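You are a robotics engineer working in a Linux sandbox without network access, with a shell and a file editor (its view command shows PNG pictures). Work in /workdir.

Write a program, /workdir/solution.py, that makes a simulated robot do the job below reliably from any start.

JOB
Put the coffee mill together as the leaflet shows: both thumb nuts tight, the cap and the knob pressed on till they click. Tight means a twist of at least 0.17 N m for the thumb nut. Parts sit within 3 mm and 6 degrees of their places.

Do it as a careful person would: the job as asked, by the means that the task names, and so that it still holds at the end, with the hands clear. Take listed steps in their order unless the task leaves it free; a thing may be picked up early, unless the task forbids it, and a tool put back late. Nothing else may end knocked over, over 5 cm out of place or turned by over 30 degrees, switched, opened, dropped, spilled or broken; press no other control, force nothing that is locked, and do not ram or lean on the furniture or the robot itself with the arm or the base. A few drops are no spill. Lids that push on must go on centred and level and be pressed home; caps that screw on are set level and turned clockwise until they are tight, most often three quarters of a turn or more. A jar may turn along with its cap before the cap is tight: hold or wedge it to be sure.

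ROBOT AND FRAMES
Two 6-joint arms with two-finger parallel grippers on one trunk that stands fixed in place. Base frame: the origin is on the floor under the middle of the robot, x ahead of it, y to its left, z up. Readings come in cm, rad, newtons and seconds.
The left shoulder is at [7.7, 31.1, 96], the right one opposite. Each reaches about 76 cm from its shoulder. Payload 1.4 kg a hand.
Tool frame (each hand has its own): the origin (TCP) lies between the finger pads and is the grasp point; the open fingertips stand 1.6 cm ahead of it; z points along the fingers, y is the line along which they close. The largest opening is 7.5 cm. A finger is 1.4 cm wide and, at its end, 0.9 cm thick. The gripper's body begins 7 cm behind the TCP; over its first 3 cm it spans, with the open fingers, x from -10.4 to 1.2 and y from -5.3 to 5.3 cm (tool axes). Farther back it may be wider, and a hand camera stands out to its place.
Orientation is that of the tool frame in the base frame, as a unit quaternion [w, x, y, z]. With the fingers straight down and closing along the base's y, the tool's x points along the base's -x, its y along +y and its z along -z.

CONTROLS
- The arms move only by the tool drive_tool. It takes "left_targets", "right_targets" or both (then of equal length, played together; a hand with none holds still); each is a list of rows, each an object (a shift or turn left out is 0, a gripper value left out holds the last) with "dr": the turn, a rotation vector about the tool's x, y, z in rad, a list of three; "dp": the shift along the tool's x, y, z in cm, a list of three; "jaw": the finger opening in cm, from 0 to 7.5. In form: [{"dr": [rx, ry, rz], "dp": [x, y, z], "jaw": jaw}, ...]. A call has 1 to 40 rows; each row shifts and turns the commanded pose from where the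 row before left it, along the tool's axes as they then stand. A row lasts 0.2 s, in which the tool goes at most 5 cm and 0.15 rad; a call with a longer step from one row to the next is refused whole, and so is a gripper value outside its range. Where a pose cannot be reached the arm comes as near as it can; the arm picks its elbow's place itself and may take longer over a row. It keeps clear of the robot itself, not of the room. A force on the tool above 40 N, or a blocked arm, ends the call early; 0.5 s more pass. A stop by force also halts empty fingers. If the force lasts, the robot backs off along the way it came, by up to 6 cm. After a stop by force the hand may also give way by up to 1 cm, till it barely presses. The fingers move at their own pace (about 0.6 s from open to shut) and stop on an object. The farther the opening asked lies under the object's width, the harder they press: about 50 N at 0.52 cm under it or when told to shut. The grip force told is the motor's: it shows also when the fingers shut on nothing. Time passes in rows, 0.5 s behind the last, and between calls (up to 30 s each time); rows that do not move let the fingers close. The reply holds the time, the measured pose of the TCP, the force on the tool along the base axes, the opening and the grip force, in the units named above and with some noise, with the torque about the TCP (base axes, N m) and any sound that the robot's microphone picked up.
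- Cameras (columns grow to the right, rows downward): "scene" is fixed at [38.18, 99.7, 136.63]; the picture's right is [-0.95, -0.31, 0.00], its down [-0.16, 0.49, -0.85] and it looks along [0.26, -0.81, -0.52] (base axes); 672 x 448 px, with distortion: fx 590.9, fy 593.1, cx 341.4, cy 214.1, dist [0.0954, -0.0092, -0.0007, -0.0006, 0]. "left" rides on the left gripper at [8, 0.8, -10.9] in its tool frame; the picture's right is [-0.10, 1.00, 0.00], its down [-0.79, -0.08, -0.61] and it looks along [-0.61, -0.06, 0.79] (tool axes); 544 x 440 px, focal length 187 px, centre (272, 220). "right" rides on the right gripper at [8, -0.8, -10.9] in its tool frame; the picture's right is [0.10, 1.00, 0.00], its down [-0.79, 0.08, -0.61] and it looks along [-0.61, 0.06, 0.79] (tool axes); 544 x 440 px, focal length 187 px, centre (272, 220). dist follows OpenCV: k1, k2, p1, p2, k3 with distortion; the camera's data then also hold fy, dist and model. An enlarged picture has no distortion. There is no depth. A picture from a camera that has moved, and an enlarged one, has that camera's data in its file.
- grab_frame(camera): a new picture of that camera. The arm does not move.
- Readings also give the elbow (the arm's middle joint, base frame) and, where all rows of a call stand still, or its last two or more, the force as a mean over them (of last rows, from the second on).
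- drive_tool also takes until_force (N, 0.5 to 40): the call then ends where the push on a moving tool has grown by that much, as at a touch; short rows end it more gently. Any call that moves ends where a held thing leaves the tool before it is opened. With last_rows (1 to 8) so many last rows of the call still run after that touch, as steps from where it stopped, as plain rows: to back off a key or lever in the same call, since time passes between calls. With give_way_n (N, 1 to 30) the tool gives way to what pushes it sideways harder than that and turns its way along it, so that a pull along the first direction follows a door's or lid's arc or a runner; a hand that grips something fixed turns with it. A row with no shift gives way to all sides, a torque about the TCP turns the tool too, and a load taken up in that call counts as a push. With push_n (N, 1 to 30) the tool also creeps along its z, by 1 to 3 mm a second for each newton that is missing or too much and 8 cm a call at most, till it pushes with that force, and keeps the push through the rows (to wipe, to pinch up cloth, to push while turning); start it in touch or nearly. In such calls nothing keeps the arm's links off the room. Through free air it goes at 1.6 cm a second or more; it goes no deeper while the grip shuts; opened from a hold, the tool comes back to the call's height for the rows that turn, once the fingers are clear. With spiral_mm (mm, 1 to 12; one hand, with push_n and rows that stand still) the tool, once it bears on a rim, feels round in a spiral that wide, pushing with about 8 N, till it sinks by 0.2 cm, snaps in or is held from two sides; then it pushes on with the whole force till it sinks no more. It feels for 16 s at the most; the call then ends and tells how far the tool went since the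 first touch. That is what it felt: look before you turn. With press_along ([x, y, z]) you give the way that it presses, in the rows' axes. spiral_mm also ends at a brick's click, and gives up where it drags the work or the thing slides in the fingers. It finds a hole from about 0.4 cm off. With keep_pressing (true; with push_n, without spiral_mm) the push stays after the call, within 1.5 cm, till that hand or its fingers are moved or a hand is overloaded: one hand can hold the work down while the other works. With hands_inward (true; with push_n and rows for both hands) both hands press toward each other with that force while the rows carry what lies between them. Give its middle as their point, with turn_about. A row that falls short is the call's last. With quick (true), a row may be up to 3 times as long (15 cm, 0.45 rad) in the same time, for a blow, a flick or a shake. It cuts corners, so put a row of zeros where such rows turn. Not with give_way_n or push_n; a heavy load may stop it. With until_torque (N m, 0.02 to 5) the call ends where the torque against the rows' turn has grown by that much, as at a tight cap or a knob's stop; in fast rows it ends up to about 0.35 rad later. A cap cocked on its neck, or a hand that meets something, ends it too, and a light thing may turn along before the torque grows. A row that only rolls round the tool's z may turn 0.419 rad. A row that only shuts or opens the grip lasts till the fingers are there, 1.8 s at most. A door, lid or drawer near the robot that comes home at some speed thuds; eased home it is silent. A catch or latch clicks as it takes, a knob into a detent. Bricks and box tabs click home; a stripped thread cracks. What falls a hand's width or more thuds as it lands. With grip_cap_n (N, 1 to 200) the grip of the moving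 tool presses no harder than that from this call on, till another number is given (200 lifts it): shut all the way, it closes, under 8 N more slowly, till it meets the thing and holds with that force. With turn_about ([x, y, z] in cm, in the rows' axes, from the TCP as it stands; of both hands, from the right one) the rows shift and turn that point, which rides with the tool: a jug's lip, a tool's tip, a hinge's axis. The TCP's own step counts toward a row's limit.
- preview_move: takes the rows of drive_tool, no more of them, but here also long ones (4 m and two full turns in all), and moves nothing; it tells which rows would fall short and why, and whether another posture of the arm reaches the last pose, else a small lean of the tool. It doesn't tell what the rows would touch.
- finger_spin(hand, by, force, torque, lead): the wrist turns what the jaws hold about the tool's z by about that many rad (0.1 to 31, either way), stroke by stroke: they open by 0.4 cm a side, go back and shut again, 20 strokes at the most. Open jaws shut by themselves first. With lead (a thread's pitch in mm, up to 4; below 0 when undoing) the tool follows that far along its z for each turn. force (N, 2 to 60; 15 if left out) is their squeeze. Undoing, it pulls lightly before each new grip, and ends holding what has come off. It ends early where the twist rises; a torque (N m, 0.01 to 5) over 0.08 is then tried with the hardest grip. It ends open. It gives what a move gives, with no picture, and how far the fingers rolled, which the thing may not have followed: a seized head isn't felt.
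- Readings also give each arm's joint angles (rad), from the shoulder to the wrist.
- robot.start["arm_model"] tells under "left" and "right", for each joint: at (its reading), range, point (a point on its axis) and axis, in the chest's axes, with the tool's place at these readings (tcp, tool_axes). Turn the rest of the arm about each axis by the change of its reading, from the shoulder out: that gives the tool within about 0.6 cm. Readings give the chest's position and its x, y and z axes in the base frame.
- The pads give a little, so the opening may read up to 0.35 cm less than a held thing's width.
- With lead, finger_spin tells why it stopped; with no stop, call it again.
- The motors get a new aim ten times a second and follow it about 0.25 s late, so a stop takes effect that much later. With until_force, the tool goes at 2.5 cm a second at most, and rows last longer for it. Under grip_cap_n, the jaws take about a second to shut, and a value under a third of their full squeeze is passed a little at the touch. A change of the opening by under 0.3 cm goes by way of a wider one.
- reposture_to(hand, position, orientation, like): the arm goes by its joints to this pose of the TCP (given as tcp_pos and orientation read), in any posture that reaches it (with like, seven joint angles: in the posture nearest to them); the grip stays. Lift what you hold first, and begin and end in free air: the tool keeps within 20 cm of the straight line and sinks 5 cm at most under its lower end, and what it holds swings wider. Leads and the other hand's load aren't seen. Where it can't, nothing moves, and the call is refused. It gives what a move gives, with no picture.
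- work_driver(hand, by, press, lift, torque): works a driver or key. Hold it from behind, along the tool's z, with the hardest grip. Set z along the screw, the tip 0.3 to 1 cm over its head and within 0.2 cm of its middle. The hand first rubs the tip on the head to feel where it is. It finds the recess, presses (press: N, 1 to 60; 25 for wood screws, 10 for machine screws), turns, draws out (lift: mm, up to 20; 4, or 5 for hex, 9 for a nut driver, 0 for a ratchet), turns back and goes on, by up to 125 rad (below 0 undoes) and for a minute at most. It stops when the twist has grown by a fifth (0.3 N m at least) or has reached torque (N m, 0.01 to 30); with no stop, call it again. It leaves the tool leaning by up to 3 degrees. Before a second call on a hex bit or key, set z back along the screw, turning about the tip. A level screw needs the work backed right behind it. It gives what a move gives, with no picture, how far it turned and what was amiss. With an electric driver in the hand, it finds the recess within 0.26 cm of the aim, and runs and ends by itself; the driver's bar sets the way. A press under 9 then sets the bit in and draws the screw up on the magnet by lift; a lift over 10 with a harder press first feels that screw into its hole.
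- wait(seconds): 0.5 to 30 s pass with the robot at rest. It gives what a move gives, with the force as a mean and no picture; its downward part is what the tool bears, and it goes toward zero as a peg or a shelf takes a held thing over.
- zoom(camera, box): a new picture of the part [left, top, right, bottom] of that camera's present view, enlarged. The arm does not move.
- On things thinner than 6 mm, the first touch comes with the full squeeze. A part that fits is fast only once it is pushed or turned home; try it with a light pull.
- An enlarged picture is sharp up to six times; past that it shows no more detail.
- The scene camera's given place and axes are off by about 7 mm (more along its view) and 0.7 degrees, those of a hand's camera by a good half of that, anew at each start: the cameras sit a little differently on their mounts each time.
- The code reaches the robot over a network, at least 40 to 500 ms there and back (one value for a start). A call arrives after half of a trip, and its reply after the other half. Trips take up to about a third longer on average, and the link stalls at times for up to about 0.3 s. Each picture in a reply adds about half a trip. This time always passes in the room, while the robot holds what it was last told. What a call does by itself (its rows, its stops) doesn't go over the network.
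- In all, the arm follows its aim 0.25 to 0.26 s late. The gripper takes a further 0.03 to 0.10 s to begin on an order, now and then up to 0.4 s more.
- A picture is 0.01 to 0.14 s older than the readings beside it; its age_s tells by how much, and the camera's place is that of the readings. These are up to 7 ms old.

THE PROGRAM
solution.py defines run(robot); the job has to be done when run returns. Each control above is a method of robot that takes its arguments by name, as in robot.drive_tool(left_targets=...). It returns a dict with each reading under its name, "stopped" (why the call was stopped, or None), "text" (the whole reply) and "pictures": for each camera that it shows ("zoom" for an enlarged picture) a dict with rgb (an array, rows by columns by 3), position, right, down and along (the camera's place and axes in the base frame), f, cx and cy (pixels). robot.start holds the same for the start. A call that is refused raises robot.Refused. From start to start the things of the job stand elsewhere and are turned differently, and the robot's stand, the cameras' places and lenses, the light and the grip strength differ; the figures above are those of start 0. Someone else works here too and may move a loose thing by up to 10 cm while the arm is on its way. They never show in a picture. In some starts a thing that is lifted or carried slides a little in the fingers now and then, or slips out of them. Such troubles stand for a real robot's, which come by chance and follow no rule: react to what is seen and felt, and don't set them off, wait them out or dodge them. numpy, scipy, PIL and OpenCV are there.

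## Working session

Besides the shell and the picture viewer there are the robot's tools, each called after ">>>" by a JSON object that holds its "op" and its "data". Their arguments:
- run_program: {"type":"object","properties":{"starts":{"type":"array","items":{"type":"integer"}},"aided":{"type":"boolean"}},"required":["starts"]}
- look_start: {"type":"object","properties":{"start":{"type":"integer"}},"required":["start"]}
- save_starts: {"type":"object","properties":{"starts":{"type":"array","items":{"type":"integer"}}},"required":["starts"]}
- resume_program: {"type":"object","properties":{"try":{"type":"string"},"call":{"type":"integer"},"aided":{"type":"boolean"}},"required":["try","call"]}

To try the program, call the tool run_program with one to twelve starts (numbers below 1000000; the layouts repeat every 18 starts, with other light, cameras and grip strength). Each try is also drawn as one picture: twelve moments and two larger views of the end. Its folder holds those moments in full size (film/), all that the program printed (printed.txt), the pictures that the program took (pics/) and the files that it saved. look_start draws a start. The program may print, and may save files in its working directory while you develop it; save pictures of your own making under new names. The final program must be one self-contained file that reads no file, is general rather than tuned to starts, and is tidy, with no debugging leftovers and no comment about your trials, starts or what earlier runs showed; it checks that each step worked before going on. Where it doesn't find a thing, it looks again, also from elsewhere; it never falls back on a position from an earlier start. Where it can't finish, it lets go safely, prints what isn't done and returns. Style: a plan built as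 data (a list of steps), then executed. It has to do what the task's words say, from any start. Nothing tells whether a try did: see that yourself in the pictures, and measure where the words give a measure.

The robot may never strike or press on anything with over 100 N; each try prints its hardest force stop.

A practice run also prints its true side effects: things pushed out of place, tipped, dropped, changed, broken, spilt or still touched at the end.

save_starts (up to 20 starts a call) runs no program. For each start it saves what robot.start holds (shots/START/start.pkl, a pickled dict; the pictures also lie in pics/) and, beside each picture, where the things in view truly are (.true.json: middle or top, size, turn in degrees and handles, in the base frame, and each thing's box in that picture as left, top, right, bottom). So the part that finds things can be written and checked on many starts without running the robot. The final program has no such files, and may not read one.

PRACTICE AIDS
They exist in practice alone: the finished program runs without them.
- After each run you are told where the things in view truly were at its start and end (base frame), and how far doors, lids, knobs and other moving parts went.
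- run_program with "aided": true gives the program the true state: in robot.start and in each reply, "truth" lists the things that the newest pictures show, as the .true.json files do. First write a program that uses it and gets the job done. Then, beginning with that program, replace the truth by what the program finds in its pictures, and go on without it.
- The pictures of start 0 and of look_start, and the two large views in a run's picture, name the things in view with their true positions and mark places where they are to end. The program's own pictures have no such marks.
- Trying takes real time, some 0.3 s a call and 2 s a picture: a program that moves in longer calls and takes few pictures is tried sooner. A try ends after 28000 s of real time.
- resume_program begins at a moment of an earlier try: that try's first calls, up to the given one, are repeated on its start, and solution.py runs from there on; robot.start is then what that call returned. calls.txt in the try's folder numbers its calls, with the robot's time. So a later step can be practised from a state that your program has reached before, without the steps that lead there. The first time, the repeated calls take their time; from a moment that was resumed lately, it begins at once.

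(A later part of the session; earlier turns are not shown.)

```bash
cd /workdir; cat src/k_steps.py src/z_run.py; cat /tmp/t114.py; cat off.py; cat ld.py
```

```text
# ---------------------------------------------------------------- the kinds of step

PITCH = 0.08            # of the studs' thread
TURNING_JAW = 3.15      # the opening with which the fingers swing back round a nut
TIGHT = 0.17            # N m
TWIST_OF_JOINTS = 0.07  # what the joints' friction adds to the twist that is read
NUT_HOLD = finger_pose(FINGER_CORNER, np.array([0.2, 0, 0.75]), 0, 60 * DEG)


class NutTurner:
    """The hand that has most room to swing round a thumb nut on its stud, between a high and a low heading."""

    def __init__(self, bench, seat):
        self.bench, self.seat, self.nut = bench, seat, bench.part_in(seat)
        place, obstacles = bench.at(seat, 0)[:3, 3], bench.obstacles(self.nut)
        strokes = [(arm, *bench.stroke(arm, place, NUT_HOLD, TURNING_JAW, obstacles)) for arm in bench.arms]
        self.arm, high, low = max(strokes, key=lambda stroke: stroke[1] - stroke[2])
        if high - low < 20 * DEG:
            raise Trouble("no hand has room to turn the thumb nut")
        spare = max(0.0, high - low - 84 * DEG) / 2
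        self.high, self.low, self.middle = high - spare, low + spare, (high + low) / 2

    @property
    def advance(self):
        return PITCH * (self.high - self.low) / (2 * math.pi)

    @property
    def left(self):
        return self.bench.distance(self.nut, self.seat)

    def tool(self, heading):
        return pose(self.bench.at(self.seat, max(self.left, 0))[:3, 3], heading) @ NUT_HOLD

    def miss(self, heading):
        return norm(gap_between(self.arm.T, self.tool(heading), self.nut.place + UP)[:3])

    def swing(self, end, rate=0.14, **options):
        start = heading_of(self.arm.T)
        headings = start + (end - start) * eased(int(abs(end - start) / rate) + 1)
        self.arm.follow([self.tool(heading) for heading in headings], free=False, **options)
        if self.arm.jaw < self.nut.kind.width - 0.6 or self.miss(end) > 1.8:
            raise Trouble("the fingers came off the thumb nut")

    def swing_back(self, look=False):
        self.swing(self.high, jaw=TURNING_JAW, jaw_first=True)
        self.arm.resync()
        if look:
            self.gauge()
        if self.miss(self.high) > 0.33:
            self.arm.settle(self.tool(self.high), 0.25, 0.2, 3, self.nut.place + UP, tries=3)

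    def gauge(self):
        """Measures how high the nut between the fingers is, and where the hand is."""
        bench, arm, nut = self.bench, self.arm, self.nut
        pictures = arm.picture(), arm.picture(nut.place + UP, 3.2)
        nut.T = bench.at(self.seat, self.left)
        priors = {arm.tool: arm.prior(), nut: (nut.T, spread([0.02, 0.02, 0.1], 0.5))}
        arm.learn(Fit(list(itertools.product(pictures, (bench.mill, nut))), priors, bench.screens, 0.45))

    def approach(self):
        self.bench.make_way(self.arm, [self.tool(heading) for heading in (self.high, self.middle, self.low)])
        self.nut.T = pose(self.nut.place, self.middle)
        self.bench.reach_for(self.arm, self.nut, NUT_HOLD, TURNING_JAW)

    def run_down(self):
        """Some strokes with a light grip, bearing down till the thread has caught; tells whether the nut got stiff."""
        for count in range(int(np.clip((self.left - 0.05) / self.advance, 2, 8))):
            self.swing_back(look=not count)
            try:
                self.swing(self.low, jaw=0, jaw_first=True, grip_cap_n=12, push=-1.5 * UP * (self.left > 0.47))
            except Slipped:
                return True
            self.nut.T = shifted(self.nut.T, -self.advance * UP)
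            if self.miss(self.low) > 0.6 and self.high - self.low > 45 * DEG:
                self.low += 6 * DEG
            if self.arm.twist(self.nut.place) > 0.15:
                return True
        return False

    def pull_tight(self):
        """One slow stroke with a firm grip; tells whether the twist stayed above what is asked."""
        self.swing_back()
        with contextlib.suppress(Slipped):
            self.arm.shut(36)
        twists = []
        for heading in np.arange(self.high - 6 * DEG, self.low, -6 * DEG):
            with contextlib.suppress(Slipped):
                self.swing(heading, 0.04)
            twists.append(self.arm.twist(self.nut.place) - TWIST_OF_JOINTS)
            if sum(twist > TIGHT for twist in twists) > 4 or twists[-1] > 0.5:
                break
        return sum(twist > TIGHT for twist in twists) > 1

    def leave(self):
        self.arm.relax()
        self.swing(self.middle, jaw=TURNING_JAW, jaw_first=True)
        self.bench.withdraw(self.arm)


class Assembler(Fitter):
    """Each public method is a kind of step. It checks its work, and may be called again after trouble."""

    def fit(self, seat):
        """Puts a part on as far as it slides."""
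        part = self.part_in(seat)
        if not part or any(arm.held for arm in self.arms) or not self.within(part, seat, seat.loose):
            arm = self.bring(seat)
            part = arm.held
            if part.kind.period and seat.guide == "spindle":
                self.square_up(arm, seat)
            self.release(arm)
            self.confirm(arm, part, seat, seat.loose)
        if part.name == "spindle":
            part.T = self.at(seat, 0) @ pose(turn=wrap(yaw_of(inv(self.at(seat, 0)) @ part.T), math.pi / 2))
        if not seat.loose:
            part.attach(self.guide(seat))

    def push_home(self, seat):
        """Pushes the grounds cup in by its knob, with shut fingers."""
        self.fit(seat)
        part, way = self.part_in(seat), self.way(seat)
        home = finger_pose(FINGER_NOSE, apply(self.at(seat, 0), (0, -2.67, 1.6)), yaw_of(self.at(seat, 0)) + math.pi / 2, 44 * DEG)
        out = self.distance(part, seat)
        arm = max(self.arms, key=lambda hand: self.comfort(hand, [home, shifted(home, -way * (out + 2))], 0.4, []))
        self.travel(arm, shifted(home, -way * (out + 2)), 0.4)
        self.orient(arm)
        arm.settle(shifted(home, -way * (out + 1)), 0.2, 0.4, 2, arm.T[:3, 3], way)
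        part.T = self.at(seat, self.feed(arm, home, way, 5))
        arm.move(shifted(arm.T, -3 * way + 3 * UP), jaw=OPEN)
        self.confirm(arm, part, seat, 0)
        part.attach(self.mill)

    def press_on(self, seat):
        """Puts a part on its pin and presses harder and harder till it clicks."""
        part = self.part_in(seat)
        if not (part and part.clicked):
            arm = self.bring(seat)
            part, start = arm.held, arm.T
            for force in range(6, 25, 3):
                arm.follow([start] * 2, free=False, push=-force * UP)
                if part.clicked or self.distance(part, seat) < -1.2:
                    break
            arm.relax()
            if not part.clicked:
                raise Trouble(f"the {part.name} did not click")
        for arm in self.arms:
            if arm.held:
                self.square_up(arm, seat)
                self.release(arm)
        self.confirm(self.nearest_arm(part), part, seat, 0)
        part.attach(self.guide(seat))

    def nearest_arm(self, part):
        return min(self.arms, key=lambda arm: norm(arm.T[:3, 3] - part.place))

    def square_up(self, arm, seat):
        """Leads the spindle, by the part in hand, till it stands upright and square to the mill, the crank along it."""
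        spindle = self.mounted("spindle")
        pointer = spindle if seat.part == "cone burr" else self.mounted("crank")
        for _ in range(3 + 5 * (seat.guide == "crank")):
            self.sight(arm, seat)
            error = np.clip(wrap(yaw_of(self.mill.T) - yaw_of(pointer.world)), -0.35, 0.35) * (seat.part != "spindle cap")
            middle = apply(spindle.world, UP * (arm.held.place - spindle.place))
            aside = (self.mill.place - middle) * (1, 1, 0)
            if abs(error) < (4 if pointer is spindle else 1.5) * DEG and norm(aside) < 0.16:
                return
            arm.move(shifted(turned(arm.T, error * UP, middle), aside), step=0.4, free=False)
            self.straighten()
            spindle.T = spindle.T @ pose(turn=error)

    def tighten(self, seat):
        """Runs a nut down with a light grip, stroke by stroke, then turns it with a firm one till it is tight."""
        self.fit(seat)
        turner = NutTurner(self, seat)
        turner.approach()
        for _ in range(20):
            stiff = turner.run_down()
            turner.gauge()
            if (stiff or turner.left < 0.06) and turner.pull_tight() and turner.left < 0.16 and turner.pull_tight():
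                break
        else:
            raise Trouble("the thumb nut does not get tight")
        turner.leave()
        self.confirm(turner.arm, turner.nut, seat, 0)
        turner.nut.attach(self.mill)

    def recover(self, seat, trouble):
        """After trouble, gets the hands into a state from which the step can be tried again."""
        if "other arm" in str(trouble):
            self.berth += 2
        for arm in self.arms:
            part = arm.held
            if part and (isinstance(trouble, Slipped) or arm.jaw < part.width - 0.6):
                self.release(arm)
                if self.before(part, seat) or part.seat:
                    part.seat = seat
                else:
                    self.parts.remove(part)
            elif part and not part.seat and part.name != "spindle":
                if self.before(part, seat):
                    arm.move(shifted(arm.T, self.way(seat) * (self.distance(part, seat) - seat.clear - 2)), step=1, free=False)
                self.set_aside(arm)
            elif not part and arm.jaw < OPEN - 0.3:
                arm.open(max(arm.jaw, KINDS[seat.part].width + SNUG))
                self.withdraw(arm)
        if (part := self.part_in(seat)) and not any(arm.held for arm in self.arms):
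            self.confirm(self.nearest_arm(part), part, seat, seat.clear)

    def stand_down(self):
        """Lets go of anything that is still held, where it is safe, and takes the hands clear."""
        for arm in self.arms:
            with contextlib.suppress(*FAULTS):
                if arm.held and arm.held.seat:
                    self.release(arm)
                elif arm.held:
                    self.set_aside(arm)
            with contextlib.suppress(*FAULTS):
                self.rest(arm)


# ---------------------------------------------------------------- the plan

ATTEMPTS = 6


def build_plan():
    """The leaflet's pictures in their order, as (kind of step, seat)."""
    cup = Seat("grounds cup", "mill", (0, -5.5, 1.46), clear=8.6, mouth=8.6, loose=4.6, way=(0, 1, 0), nose=(0, 8.6, 1.8))
    nuts = [Seat("thumb nut", "mill", (x, 0, 9.85), clear=1.37, mouth=1.37, loose=0.62) for x in (-STUD_X, STUD_X)]
    return [
        ("fit", cup),
        ("push_home", cup),
        ("fit", Seat("spindle", "mill", (0, 0, 6.1), clear=3.4, mouth=1.8)),
        ("fit", Seat("cone burr", "spindle", (0, 0, 2.12), clear=11.7, mouth=11.7, rock=6)),
        ("fit", Seat("ring burr", "mill", (0, 0, POCKET_FLOOR), clear=12.1, mouth=1.55, rock=3)),
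        ("fit", Seat("coil spring", "spindle", (0, 0, 5.7), clear=8.1, mouth=8.1)),
        ("fit", Seat("hopper", "mill", (0, 0, MILL_TOP), clear=10.6, mouth=1.8, rock=1.5)),
        *[(action, nut) for nut in nuts for action in ("fit", "tighten")],
        ("fit", Seat("hopper cover", "spindle", (0, 0, 8.25), clear=5.55, mouth=5.55)),
        ("fit", Seat("setting ring", "spindle", (0, 0, 10.35), clear=3.45, mouth=3.45)),
        ("fit", Seat("crank", "spindle", (0, 0, 11.55), clear=2.25, mouth=2.25, rock=6)),
        ("press_on", Seat("spindle cap", "spindle", (0, 0, 12.85), clear=0.95, mouth=0.95, loose=0.25)),
        ("press_on", Seat("crank knob", "crank", (CRANK_PIN_X, 0, CRANK_BAR), clear=1.8, mouth=1.8, loose=0.25)),
    ]


def execute(bench, plan):
    """Does the steps in their order, each in a few attempts at most, and strikes those that are done from the plan."""
    failures = 0
    while plan and failures < ATTEMPTS:
        action, seat = plan[0]
        try:
            getattr(bench, action)(seat)
            del plan[0]
            failures = 0
        except FAULTS as trouble:
            print(f"{action} {seat.part}: {trouble}")
            failures += 1
            with contextlib.suppress(*FAULTS):
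                bench.recover(seat, trouble)


def run(robot):
    bench, plan = Assembler(robot), build_plan()
    try:
        bench.get_bearings()
        execute(bench, plan)
        bench.stand_down()
    except (Caught, *FAULTS) as trouble:
        print(trouble)
    print("Not done: " + ", ".join(f"{action} {seat.part}" for action, seat in plan) if plan else "The mill is put together.")
exec(open('/workdir/off.py').read())
def strays(self,kind,picture,middle,radius):
    edges=(picture.edge_maps(1).max(0)>150).astype(np.float32)
    known=np.zeros(edges.shape,np.uint8)
    for body in self.screens:
        for face in picture.project(apply(body.world,body.shape.points))[body.shape.faces].astype(np.int32):
            cv2.fillConvexPoly(known,face,1)
    size=kind.shape.reach*picture.f/norm(middle-picture.camera.place)
    layers=(picture.edge_maps(1)>150)&(cv2.dilate(known,np.ones((9,9)))==0)
    edges[cv2.dilate(known,np.ones((9,9)))>0]=0
    standing_out=np.sort([cv2.blur(layer.astype(np.float32),(int(2*size),)*2) for layer in layers],axis=0)[:4].mean(0)*4
    spots=self.on_floor(level_grid(middle,radius,0.5))
    spots=spots[np.min([np.linalg.norm((spots-arm.base)[:,:2],axis=1) for arm in self.arms],axis=0)<62]
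    uv=picture.project(spots+0.6*kind.shape.reach*UP)
    scores=picture.read(standing_out,uv[None])[0]*picture.inside(uv,size/2)
    out=[]
    for _ in range(4):
        k=np.argmax(scores); out.append((spots[k].round(1).tolist(),round(float(scores[k]),3))); scores[np.linalg.norm(uv-uv[k],axis=1)<2*size]=-1
    cv2.imwrite('/workdir/v/e_%s.png'%NAME,np.hstack([picture.rgb[::-1,::-1,::-1],np.dstack([255*edges,np.clip(standing_out*2000,0,255),0*edges])[::-1,::-1].astype(np.uint8)]))
    return out
for run,n,kind,items in (('032_start114',234,'ring burr',(('left',293,294,(-10,8)),('right',298,299,(-10,-8)),('left',277,278,None),('left',312,313,(10,12)))),('032_start122',869,'hopper cover',(('right',934,935,None),('right',954,955,(-10,-8)),('right',968,969,(10,-12)))),('032_start117',550,'thumb nut',())):
  for side,a,z,off in items:
    b=load(run,n); arm=getattr(b,side); put(b,arm,run,f'{a}_{side}')
    pic=Picture(view_of(run,f'{z}_zoom'),Body('camera',None,arm.camera.world)); NAME=z
    middle=b.mill.place+(*off,0) if off else b.trays[side=='right'].place
    t=time.process_time(); print(z,strays(b,KINDS[kind],pic,middle,17),time.process_time()-t)
# offline helper: put the arms where they were for a saved picture
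exec(open('/workdir/ld.py').read())
import json
def view_of(run,name):
    d=json.load(open(f'/workdir/runs/{run}/pics/{name}.json')); d['rgb']=cv2.imread(f'/workdir/runs/{run}/pics/{name}.png')[:,:,::-1].copy(); return d
def put(b,arm,run,name):
    v=view_of(run,name); T=camera_pose(v)@inv(arm.mount); q=arm.joints_for(T)
    for _ in range(30):
        F,J=arm.linkage.forward(q); q=q+joint_change(J,gap_between(F,T))
    arm.aim=q; arm.note(q); arm.jaw=OPEN; arm.fingers.shape=hand_shape(OPEN); arm.calibration.fade(40)
    arm.picture=lambda *a,**k:Picture(v,arm.camera)
    b.orient(arm)
# exec(open('/workdir/ld.py').read()); b=load('027_start78',856)
import glob,sys,os
os.makedirs('/tmp/w',exist_ok=True); os.chdir('/tmp/w')
_src=''.join(open(f).read() for f in sorted(glob.glob('/workdir/src/*.py')))+'\nDEV_ARGS=[]\n'+open('/workdir/devhook.py').read()
exec(compile(_src,'solution_src','exec'))
def load(run,n): return load_state(f'/workdir/runs/{run}/st/{n}.pkl')
def locals_of():
    tb=sys.exc_info()[2]
    while tb.tb_next: tb=tb.tb_next
    return tb.tb_frame.f_locals
```

```bash
cd /workdir; ls runs | tail -20; ls exp | tail; cat exp/$(ls -t exp | head -1); tail -40 runs/034_start109/printed.txt | cut -c1-260; cat lg.sh
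```

```text
031_start90
031_start93
031_start95
031_start96
031_start97
031_start98
032_start108
032_start109
032_start110
032_start112
032_start114
032_start116
032_start117
032_start119
032_start120
032_start122
032_start123
032_start124
033_start109
034_start109
339.pkl
fat.py
nut1.py
nut2.py
nut3.py
press.py
rays.py
sw1.py
top1.py
def run(robot):
    robot=Proxy(robot); b=Assembler(robot)
    arm=b.left; side=1
    b.try_views(arm,[tool_pose((36,22,101),-15*DEG,25*DEG),tool_pose((32,26,101),-30*DEG,32*DEG)],lambda:(b.place_camera(arm),b.find_mill(arm)))
    spot=apply(b.mill.T,(-3.5,2,MILL_TOP))
    T=finger_pose(FINGER_CORNER,spot,arm.azimuth(spot),50*DEG)
    b.travel(arm,shifted(T,3*UP),0.5); b.orient(arm); arm.settle(shifted(T,1.5*UP),.3,.3,2,arm.T[:3,3])
    def err():
        g=gap_between(arm.linkage.forward(arm.q)[0],arm.linkage.forward(arm.aim)[0]); return f'err {norm(g[:3]):.1f}cm {norm(g[3:])/DEG:.1f}deg lag {arm.lag/DEG} F {arm.force} at {arm.T[:3,3]}'
    def down():
        arm.move(shifted(T,1.5*UP),step=1,free=False); arm.resync(); arm.settle(shifted(T,1.5*UP),.3,.3,2,arm.T[:3,3]); arm.move(T,step=.5,free=False); arm.follow([T]*2,free=False,push=-3*UP); return arm.T
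    for name,rows,forces in (('two',2,range(8,22,1)),('one',1,range(8,22,2)),('jump',1,(6,16)),('jump',1,(6,20)),('jump2',2,(6,18))):
        start=down()
        for f in forces:
            try: arm.follow([start]*rows,free=False,push=-f*UP); LOG('EXP',name,f,err())
            except Trouble as e: LOG('EXP',name,f,'STOP',str(e)[20:70],err()); break
        with contextlib.suppress(Trouble): arm.relax()
    for f,n in ((6,12),(9,16)):
        start=down(); arm.follow([start]*2,free=False,push=-f*UP); LOG('EXP pre',err())
        try:
            r=arm.play([arm.aim]*6,push_n=n,press_along=(-arm.linkage.forward(arm.aim)[0][2,:3]).tolist()); LOG('EXP push_n',n,err(),r['text'])
        except Trouble as e: LOG('EXP push_n STOP',e,err())
        r=robot.wait(seconds=1); arm.take(r); LOG('EXP after',err())
        arm.aim=arm.q.copy(); arm.run=math.inf
        arm.move(shifted(arm.T,6*UP),step=2,free=False); LOG('EXP up',err()); arm.resync()
#!/bin/bash
# lg.sh run from to
awk -v a=$2 -v b=$3 '{n=substr($1,2)+0; if($1~/^\[/) c=n; if(c>=a&&c<=b) print}' /workdir/runs/$1/log.txt | grep -v -E "${4:-zzzz}" | sed -E 's/ +/ /g; s/\[ /[/g; s/ \]/]/g' | cut -c1-${W:-210}
```

```bash
cd /workdir; cat devhook.py; cat devmore.py; cat dry.py
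```

```text
# ======== dev hooks
import pickle, time, sys, os, traceback, builtins
np.set_printoptions(precision=2,suppress=True,linewidth=200)
_log=open('log.txt','w'); _calls=[0]; _clock=[0.]
def LOG(*a): builtins.print(f'[{_calls[0]} {_clock[0]:.0f}s]',*a,file=_log,flush=True)
def print(*a): LOG('PRINT',*a); builtins.print(*a) if not str(a[0]).startswith(' ') and os.environ.get('REPLAY') is None and _say else None
_say=True
class Proxy:
    def __init__(s,robot):
        s._r=robot; s.start=robot.start; s.Refused=robot.Refused; s._f=open('replies.pkl','wb') if 'keep' in DEV_ARGS and not isinstance(robot,Replay) else None
        s._keep('start',{},robot.start)
    def _keep(s,name,kw,r):
        if not s._f: return
        r=dict(r); r['pictures']={k:{**v,'rgb':cv2.imencode('.png',v['rgb'],[cv2.IMWRITE_PNG_COMPRESSION,1])[1]} for k,v in r.get('pictures',{}).items()}
        pickle.dump((name,kw,r),s._f); s._f.flush()
    def __getattr__(s,name):
        def call(**kw):
            try: r=getattr(s._r,name)(**kw)
            except s.Refused as e: LOG('   TEXT refused',name,e); raise
            _calls[0]+=1; _clock[0]=r.get('clock',_clock[0]); s._keep(name,kw,r)
            extra=[l for l in r.get('text','').split('\n') if not l.startswith(('left_','right_','clock','chest','left joints','right joints')) and l.strip()]
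            if name in('drive_tool','reposture_to') and (extra or r.get('stopped')): LOG('   TEXT',extra,r.get('stopped'))
            return r
        return call
class Replay:
    class Refused(Exception): pass
        s.f=open(path,'rb'); s.start=s.next()[2]
    def next(s):
        name,kw,r=pickle.load(s.f)
        for v in r['pictures'].values(): v['rgb']=cv2.imdecode(v['rgb'],1)
        return name,kw,r
    def __getattr__(s,name):
        def call(**kw):
            n,_,r=s.next()
            if n!=name: raise SystemExit(f'replay diverged at {_calls[0]}: wanted {name}, had {n}')
            return r
        return call
def overlay(outlines,name,flip=True):
    pics=[]
    for o in outlines:
        if o.picture not in pics: pics.append(o.picture)
    ims=[]
    for p in pics:
        im=(255*np.clip(p.rgb[:,:,::-1]/max(60,np.quantile(p.rgb[::4,::4],.995)),0,1)**.65).astype(np.uint8).copy()
        for o in outlines:
            if o.picture is p:
                t=o.misfit(Fit.noise(o)+.3)[1]
                for (u,v),tt in zip(o.project()[1],t): cv2.circle(im,(int(u*16),int(v*16)),13,(0,255,0) if tt>.5 else (255,0,255),-1,cv2.LINE_AA,4)
        ims.append(im[::-1,::-1])
    if ims:
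        os.makedirs('ov',exist_ok=True); cv2.imwrite(f'ov/{_calls[0]:04d}_{name.replace(" ","_")}.jpg',np.hstack(ims),[cv2.IMWRITE_JPEG_QUALITY,88])
_last={}
_fit_init=Fit.__init__
def _fi(s,*a,**k): _fit_init(s,*a,**k); _last['fit']=s
Fit.__init__=_fi
def hook(cls,name,after):
    if not hasattr(cls,name): return
    f=getattr(cls,name)
    def g(s,*a,**k):
        t=time.process_time(); r=f(s,*a,**k); _last['cpu']=time.process_time()-t; after(s,r,*a,**k); return r
    setattr(cls,name,g)
_learn=Arm.learn
def _l(s,fit):
    before=s.prior()[0]; seen=s.T; _learn(s,fit); g=gap_between(before,seen)
    LOG('  learn',s.side,'surprise',g[:3],g[3:]/DEG,'rest',norm(gap_between(seen,s.T)[:3]).__round__(3),{b.name:round(fit.match(b),2) for b in fit.support})
    overlay(fit.outlines,'learn_'+s.side) if 'ovl' in DEV_ARGS else None
Arm.learn=_l
hook(Arm,'play',lambda s,r,aims,*a,**k:LOG('   play',s.side,len(aims),'at',s.T[:3,3],'lag',s.lag/DEG,'sag',s.sag/DEG,'F',s.force,'jaw',s.jaw))
_settle=Arm.settle
def _s(s,target,side,ahead,turn,point,*a,**k):
    ride=apply(inv(s.T),point); n=_calls[0]; r=_settle(s,target,side,ahead,turn,point,*a,**k)
    LOG('  settle %.1f'%r,_calls[0]-n,gap_between(s.T,target,apply(s.T,ride))*[1,1,1,57.3,57.3,57.3]); return r
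Arm.settle=_s
hook(Bench,'place_camera',lambda s,r,arm:LOG('camera',arm.side,arm.camera.T[:3,3],round(_last['fit'].match(arm.fingers),2)))
hook(Bench,'find_part',lambda s,r,arm,kind,*a,**k:LOG('find',kind.name,None if r is None else r.place,'cpu %.1f'%_last['cpu']))
def _ex(s,r,arm,part,*a,**k):
    f=_last['fit']; 
    if not f.outlines: return
    p=f.outlines[-1].picture; pts=apply(part.world,part.kind.skin); pts=pts[~part.shape.hides(apply(inv(part.world),p.camera.place),part.kind.skin)]
    LOG('  examine',part.name,round(r,2),part.place,round(yaw_of(part.world)/DEG,1),'hue',np.median(hues(p.read(p.smooth,p.project(pts)[None])[0]),axis=0)); overlay(f.outlines,'examine_'+part.name)
hook(Bench,'examine',_ex)
exec(open('/workdir/devmore.py').read())
_run=run
def run(robot):
    t=time.process_time()
    try: _run(Proxy(robot))
    except Exception: LOG(traceback.format_exc()); builtins.print(traceback.format_exc()[-130:])
    LOG('cpu',time.process_time()-t)
if __name__=='__main__' and os.environ.get('REPLAY'): run(Replay(os.environ['REPLAY']))
import types,io
def G(g): return np.r_[g[:3],g[3:]/DEG]
def _mod():
    m=types.ModuleType(__name__); m.__dict__.update(globals()); sys.modules[__name__]=m
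_named={**{'k'+k:v for k,v in KINDS.items()},**{'s'+k:v.shape for k,v in KINDS.items()},**{k:v for k,v in globals().items() if isinstance(v,Shape)}}
class _P(pickle.Pickler):
    def persistent_id(s,o):
        if isinstance(o,Proxy): return 'robot'
        if isinstance(o,(Shape,Kind,Seat)): return next((k for k,v in _named.items() if v is o),None)
def save_state(bench,name):
    if __name__!='__main__': _mod()
    os.makedirs('st',exist_ok=True)
    for a in bench.arms:
        for k in ('rgb','smooth','gx','gy','maps'): a.lens.__dict__.pop(k,None)
    with open(f'st/{_calls[0]}.pkl','wb') as f: _P(f).dump(bench)
    LOG('STATE',name,_calls[0])
def load_state(path,robot=None):
    class U(pickle.Unpickler):
        def persistent_load(s,k): return robot if k=='robot' else _named[k]
        def find_class(s,m,n): return globals()[n] if n in globals() and m in('<run_path>','__main__','solution') else super().find_class(m,n)
    b=U(open(path,'rb')).load()
    return b
def before(cls,name,f0):
    if not hasattr(cls,name): return
    f=getattr(cls,name)
    def g(s,*a,**k): f0(s,*a,**k); return f(s,*a,**k)
    setattr(cls,name,g)
_best=best_of
def best_of(*a,**k):
    r=_best(*a,**k); _last['fit']=r[1] or _last.get('fit'); return r
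Part.width=property(lambda s:s.__dict__.get("width",s.kind.width),lambda s,v:s.__dict__.__setitem__("width",v)); Part.toppled=False; Part.clicked=False; Part.seen_from=np.array([20,0,100.]); Arm.run=math.inf
_tw=[]
def _sw(s,r,end,*a,**k): _tw.append(s.arm.twist(s.nut.place)-.07); LOG('  swing %.0f'%(end/DEG),'twist %.2f'%s.arm.twist(s.nut.place),'jaw',s.arm.jaw,'off',rot(-UP*end)@gap_between(s.tool(end),s.arm.T,s.nut.place+UP)[:3])
hook(NutTurner,'swing',_sw)
hook(NutTurner,'__init__',lambda s,r,*a:LOG('stroke',s.arm.side,s.high/DEG,s.low/DEG))
hook(NutTurner,'gauge',lambda s,r:LOG('gauge',round(s.left,3),round(_last['fit'].match(s.nut),2)))
before(NutTurner,'pull_tight',lambda s:_tw.clear())
hook(NutTurner,'pull_tight',lambda s,r:LOG('  firm',r,np.array(_tw[1:])))
hook(Fitter,'on_course',lambda s,r,arm,seat:LOG('  course',r,G(gap_between(s.at(seat,seat.loose,arm.held.world),arm.held.world))))
hook(Fitter,'find_crank',lambda s,r,*a:LOG('  crank',round(_last['fit'].match(s.mounted('crank')),2),round(wrap(yaw_of(s.mounted('crank').world)-yaw_of(s.mill.T))/DEG,1),'cpu %.1f'%_last['cpu']))
_rs=Arm.resync
def _r(s):
    n=_calls[0]; q=s.q; need=s.run>90; _rs(s)
    if need: LOG('   resync',s.side,'REFUSED' if s.run else 'moved',(s.q-q)/DEG)
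Arm.resync=_r
hook(Bench,'orient',lambda s,r,arm:LOG('  orient cpu %.1f'%_last['cpu'],'mill',s.mill.place,round(yaw_of(s.mill.T)/DEG,1)) if _last['cpu']>3 else None)
PLAN=build_plan(); build_plan=lambda:list(PLAN)
_named.update({'seat%d'%k:st[1] for k,st in enumerate(PLAN)})
def _pre(action):
    def f(s,seat):
        if sys._getframe(2).f_code.co_name not in ('execute','experiment'): return
        s.dev_step=[k for k,st in enumerate(PLAN) if st[0]==action and st[1] is seat][0]; save_state(s,seat.part); LOG('=== STEP',action,seat.part)
    return f
if 'quick' in DEV_ARGS:
    def _t(s,seat): s.part_in(seat).attach(s.mill)
    Assembler.tighten=_t
if 'soft' in DEV_ARGS:
    _tight=Assembler.tighten
    def _t(s,seat):
        try: _tight(s,seat)
        except Exception as e:
            LOG(traceback.format_exc()); print('soft: tighten failed: '+str(e)[:80]); s.recover(seat,e)
    Assembler.tighten=_t
for _a in {a for a,_ in PLAN}: before(Assembler,_a,_pre(_a))
before(Handler,'grip',lambda s,part,g:LOG('pick',part.name,g.arm.side,'score %.2f'%g.score,'tilt %.0f'%(180-lean_of(g.hold)/DEG),'heads',np.array([heading_of(g.source@g.hold),heading_of(g.goal@g.hold)])/DEG))
hook(Planner,'route',lambda s,r,arm,*a:LOG(' route',arm.side,[T[:3,3].round().tolist() for T in r],'cpu %.1f'%_last['cpu']))
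def inhand(arm):
    p=arm.held; T=inv(pose(arm.T[:3,3],heading_of(arm.T)))@p.world; c=apply(inv(pose(arm.T[:3,3],heading_of(arm.T))),apply(arm.T,FINGER_CORNER))
    return np.r_[apply(T,p.kind.grip)-c,T[:2,2]/DEG,yaw_of(T)/DEG]
def _ins(s,r,arm,*a,**k): LOG('  inspect',round(_last['fit'].match(arm.held),2),'inhand',inhand(arm)); overlay(_last['fit'].outlines,'inspect')
hook(Handler,'inspect',_ins)
def inmill(s,T): T=inv(s.mill.T)@T; return np.r_[T[:3,3],T[:2,2]/DEG,yaw_of(T)/DEG]
def _si(s,r,arm,step,*a,**k):
    f=_last['fit']; LOG('  sight',{b.name:[round(float(t.mean()),2) for t in v] for b,v in f.support.items()},'inhand',inhand(arm),'part',inmill(s,arm.held.world),'guide',inmill(s,s.guide(step).world)); overlay(f.outlines,'sight')
hook(Assembler,'sight',_si)
_feed=Fitter.feed
def _fd(arm,*a):
    r=_feed(arm,*a); LOG('  feed %.2f'%r,arm.force); return r
Fitter.feed=staticmethod(_fd)
def _ch(s,r,arm,part,*a,**k): LOG('CHECK',part.name,r,round(s.distance(part,a[0]),2),round(_last['fit'].match(part),2),inmill(s,part.world)); overlay(_last['fit'].outlines,'check')
hook(Assembler,'locate',_ch)
_state=[a for a in DEV_ARGS if a.endswith('.pkl')]
if _state:
    def run(robot):
        bench=load_state(_state[0],robot); _calls[0]=int(os.path.basename(_state[0])[:-4])
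        execute(bench,PLAN[bench.dev_step:])
_exp=[a for a in DEV_ARGS if a.endswith('.py')]
if _exp:
    exec(open(_exp[0]).read())
if _exp and _state:
    def run(robot):
        bench=load_state(_state[0],robot); _calls[0]=int(os.path.basename(_state[0])[:-4])
        experiment(bench,robot)
_shoot=Arm.shoot
def _sh(s,*a):
    v=_shoot(s,*a); c=size_of(gap_between(s.linkage.forward(s.q)[0],camera_pose(v)@inv(s.mount)))
    if c>0.07: LOG('   creep',s.side,round(c,2),'elbow',round(s.q[2]/DEG))
    return v
Arm.shoot=_sh
# dry run of the whole plan with a perfect robot: tests planning only.  python dry.py LAYOUT [seed for moved parts]
exec(open('/workdir/ideal.py').read())
def LOG(*a): pass
def G(g): return g
stats={'rows':0,'rests':0,'blind':0,'mingap':99}
def follow(s,poses,jaw=None,free=True,push=(0,0,0),**o):
    for T in poses:
        q=s.joints_for(T,s.q)
        if q is None: raise Trouble(f'the {s.side} arm does not reach that far')
        s.q=s.aim=q; stats['rows']+=1
    stats['mingap']=min(stats['mingap'],s.gap_to_other(s.q))
    s.tool.T=s.calibration.predict(s.q)[0]
    if jaw is not None: setjaw(s,jaw or 2.2)
    if s.held and s.held.seat: s.held.clicked=True
    return {'text':'click'}
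def setjaw(s,j): s.jaw=j; s.fingers.shape=hand_shape(j)
Arm.follow=follow; Arm.relax=lambda s:None; Arm.open=lambda s,w=OPEN:setjaw(s,w)
Arm.settle=lambda s,T,*a,**k:0*bool(follow(s,[T])); Arm.resync=lambda s:None; Fitter.on_course=lambda *a:True
Arm.dip=lambda s,T,*a,**k:follow(s,[T])
Arm.picture=lambda *a,**k:None; Bench.focus_on_mill=lambda *a:None; Arm.learn=lambda *a:None; Arm.twist=lambda *a:.3
class Fit:
    def __init__(s,*a,**k): pass
_g=Handler.grip
def grip(s,part,g):
    Arm.shut=lambda a,f:(setjaw(a,part.kind.width),part.kind.width)[1]
    notes.append(f'{part.name[-6:]}:{g.arm.side[0]}{180-lean_of(g.hold)/DEG:.0f}({g.score:.1f})'); _g(s,part,g)
Handler.grip=grip
Scout.look_over=lambda *a:None; Fitter.find_crank=lambda *a:None; Bench.orient=lambda *a:None; Bench.examine=lambda *a:1; Handler.inspect=lambda *a:1; Fitter.sight=lambda *a:None
NutTurner.gauge=lambda s:setattr(s.nut,'T',s.bench.at(s.seat,0))
_ni=NutTurner.__init__
def ni(s,*a): _ni(s,*a); notes.append('[%s%.0f]'%(s.arm.side[0],(s.high-s.low)/DEG))
NutTurner.__init__=ni
def locate(s,arm,part,seat,far):
    if s.action!='fit': part.T=s.at(seat,0)
    return True
Fitter.locate=locate
def feed(arm,home,*a): follow(arm,[home]); return 0
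Fitter.feed=staticmethod(feed)
_w=Planner.watch
def watch(s,arm,*work):
    _w(s,arm,*work); d=norm((arm.camera.place-s.mill.place)[:2])
    if arm.T[2,3]>99.9 and arm.T[0,3]<31: notes.append('BLIND')
    elif d>36: notes.append('w%.0f'%d)
Planner.watch=watch
i=int(sys.argv[1]); b=ideal(i); notes=[]; t=time.process_time()
for arm in b.arms: follow(arm,[tool_pose((40,arm.base[1],100),0,.5)])
rng=np.random.default_rng(int(os.environ['MOVE'])) if 'MOVE' in os.environ else None
first,last=map(int,os.environ.get('STEPS','0,99').split(','))
assemble(b,first)
def displace(name):
    p=next(p for p in b.parts if p.name==name and not p.seat)
    for _ in range(200):
        a=rng.uniform(0,6.28); T=pose(b.on_floor(p.place+rng.uniform(3,10)*np.array([np.cos(a),np.sin(a),0]))[0],yaw_of(p.T)+rng.normal(0,.1))
        if b.room(p.kind.skin,[shifted(T,.1*UP)],b.obstacles(p))[:-1].min()>0.05 and b.room(p.kind.skin,[T],[o for o in b.solids if o is not p])[:-1].min()>1: p.T=T; return
try:
    for b.action,seat in PLAN[first:last]:
        if rng and b.action in('fit','press_on') and seat.part!='spindle' and rng.random()<.5: displace(seat.part); notes.append('*')
        getattr(b,b.action)(seat)
    b.stand_down(); res='ok'
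except Trouble as e:
    res=f'FAIL {b.action} {seat.part}: {e}'; tb=sys.exc_info()[2]; names=[]
    while tb.tb_next: tb=tb.tb_next; names.append(tb.tb_frame.f_code.co_name)
    L=tb.tb_frame.f_locals
    if 'nodes' in L:
        a=L['arm']; print(names,'nodes',[T[:3,3].round().tolist() for T in L['nodes']],'reached',L['reached'],'ends',[round(r,2) for _,r in L['ends']],'apart',L['apart'],'other',a.other.T[:3,3],'gap',a.gap_to_other(a.joints_for(L['goal'])),heading_of(a.T)/DEG,heading_of(L['goal'])/DEG)
        for T in (a.T,L['goal']): print({o.name:round(r,2) for o,r in zip(L['obstacles']+[Body('table')],b.room(L['points'],[T],L['obstacles'])[:,0]) if r<3})
print(i,res,'rows',stats['rows'],'gap %.1f'%stats['mingap'],'cpu %.0f'%(time.process_time()-t),' '.join(notes))
```

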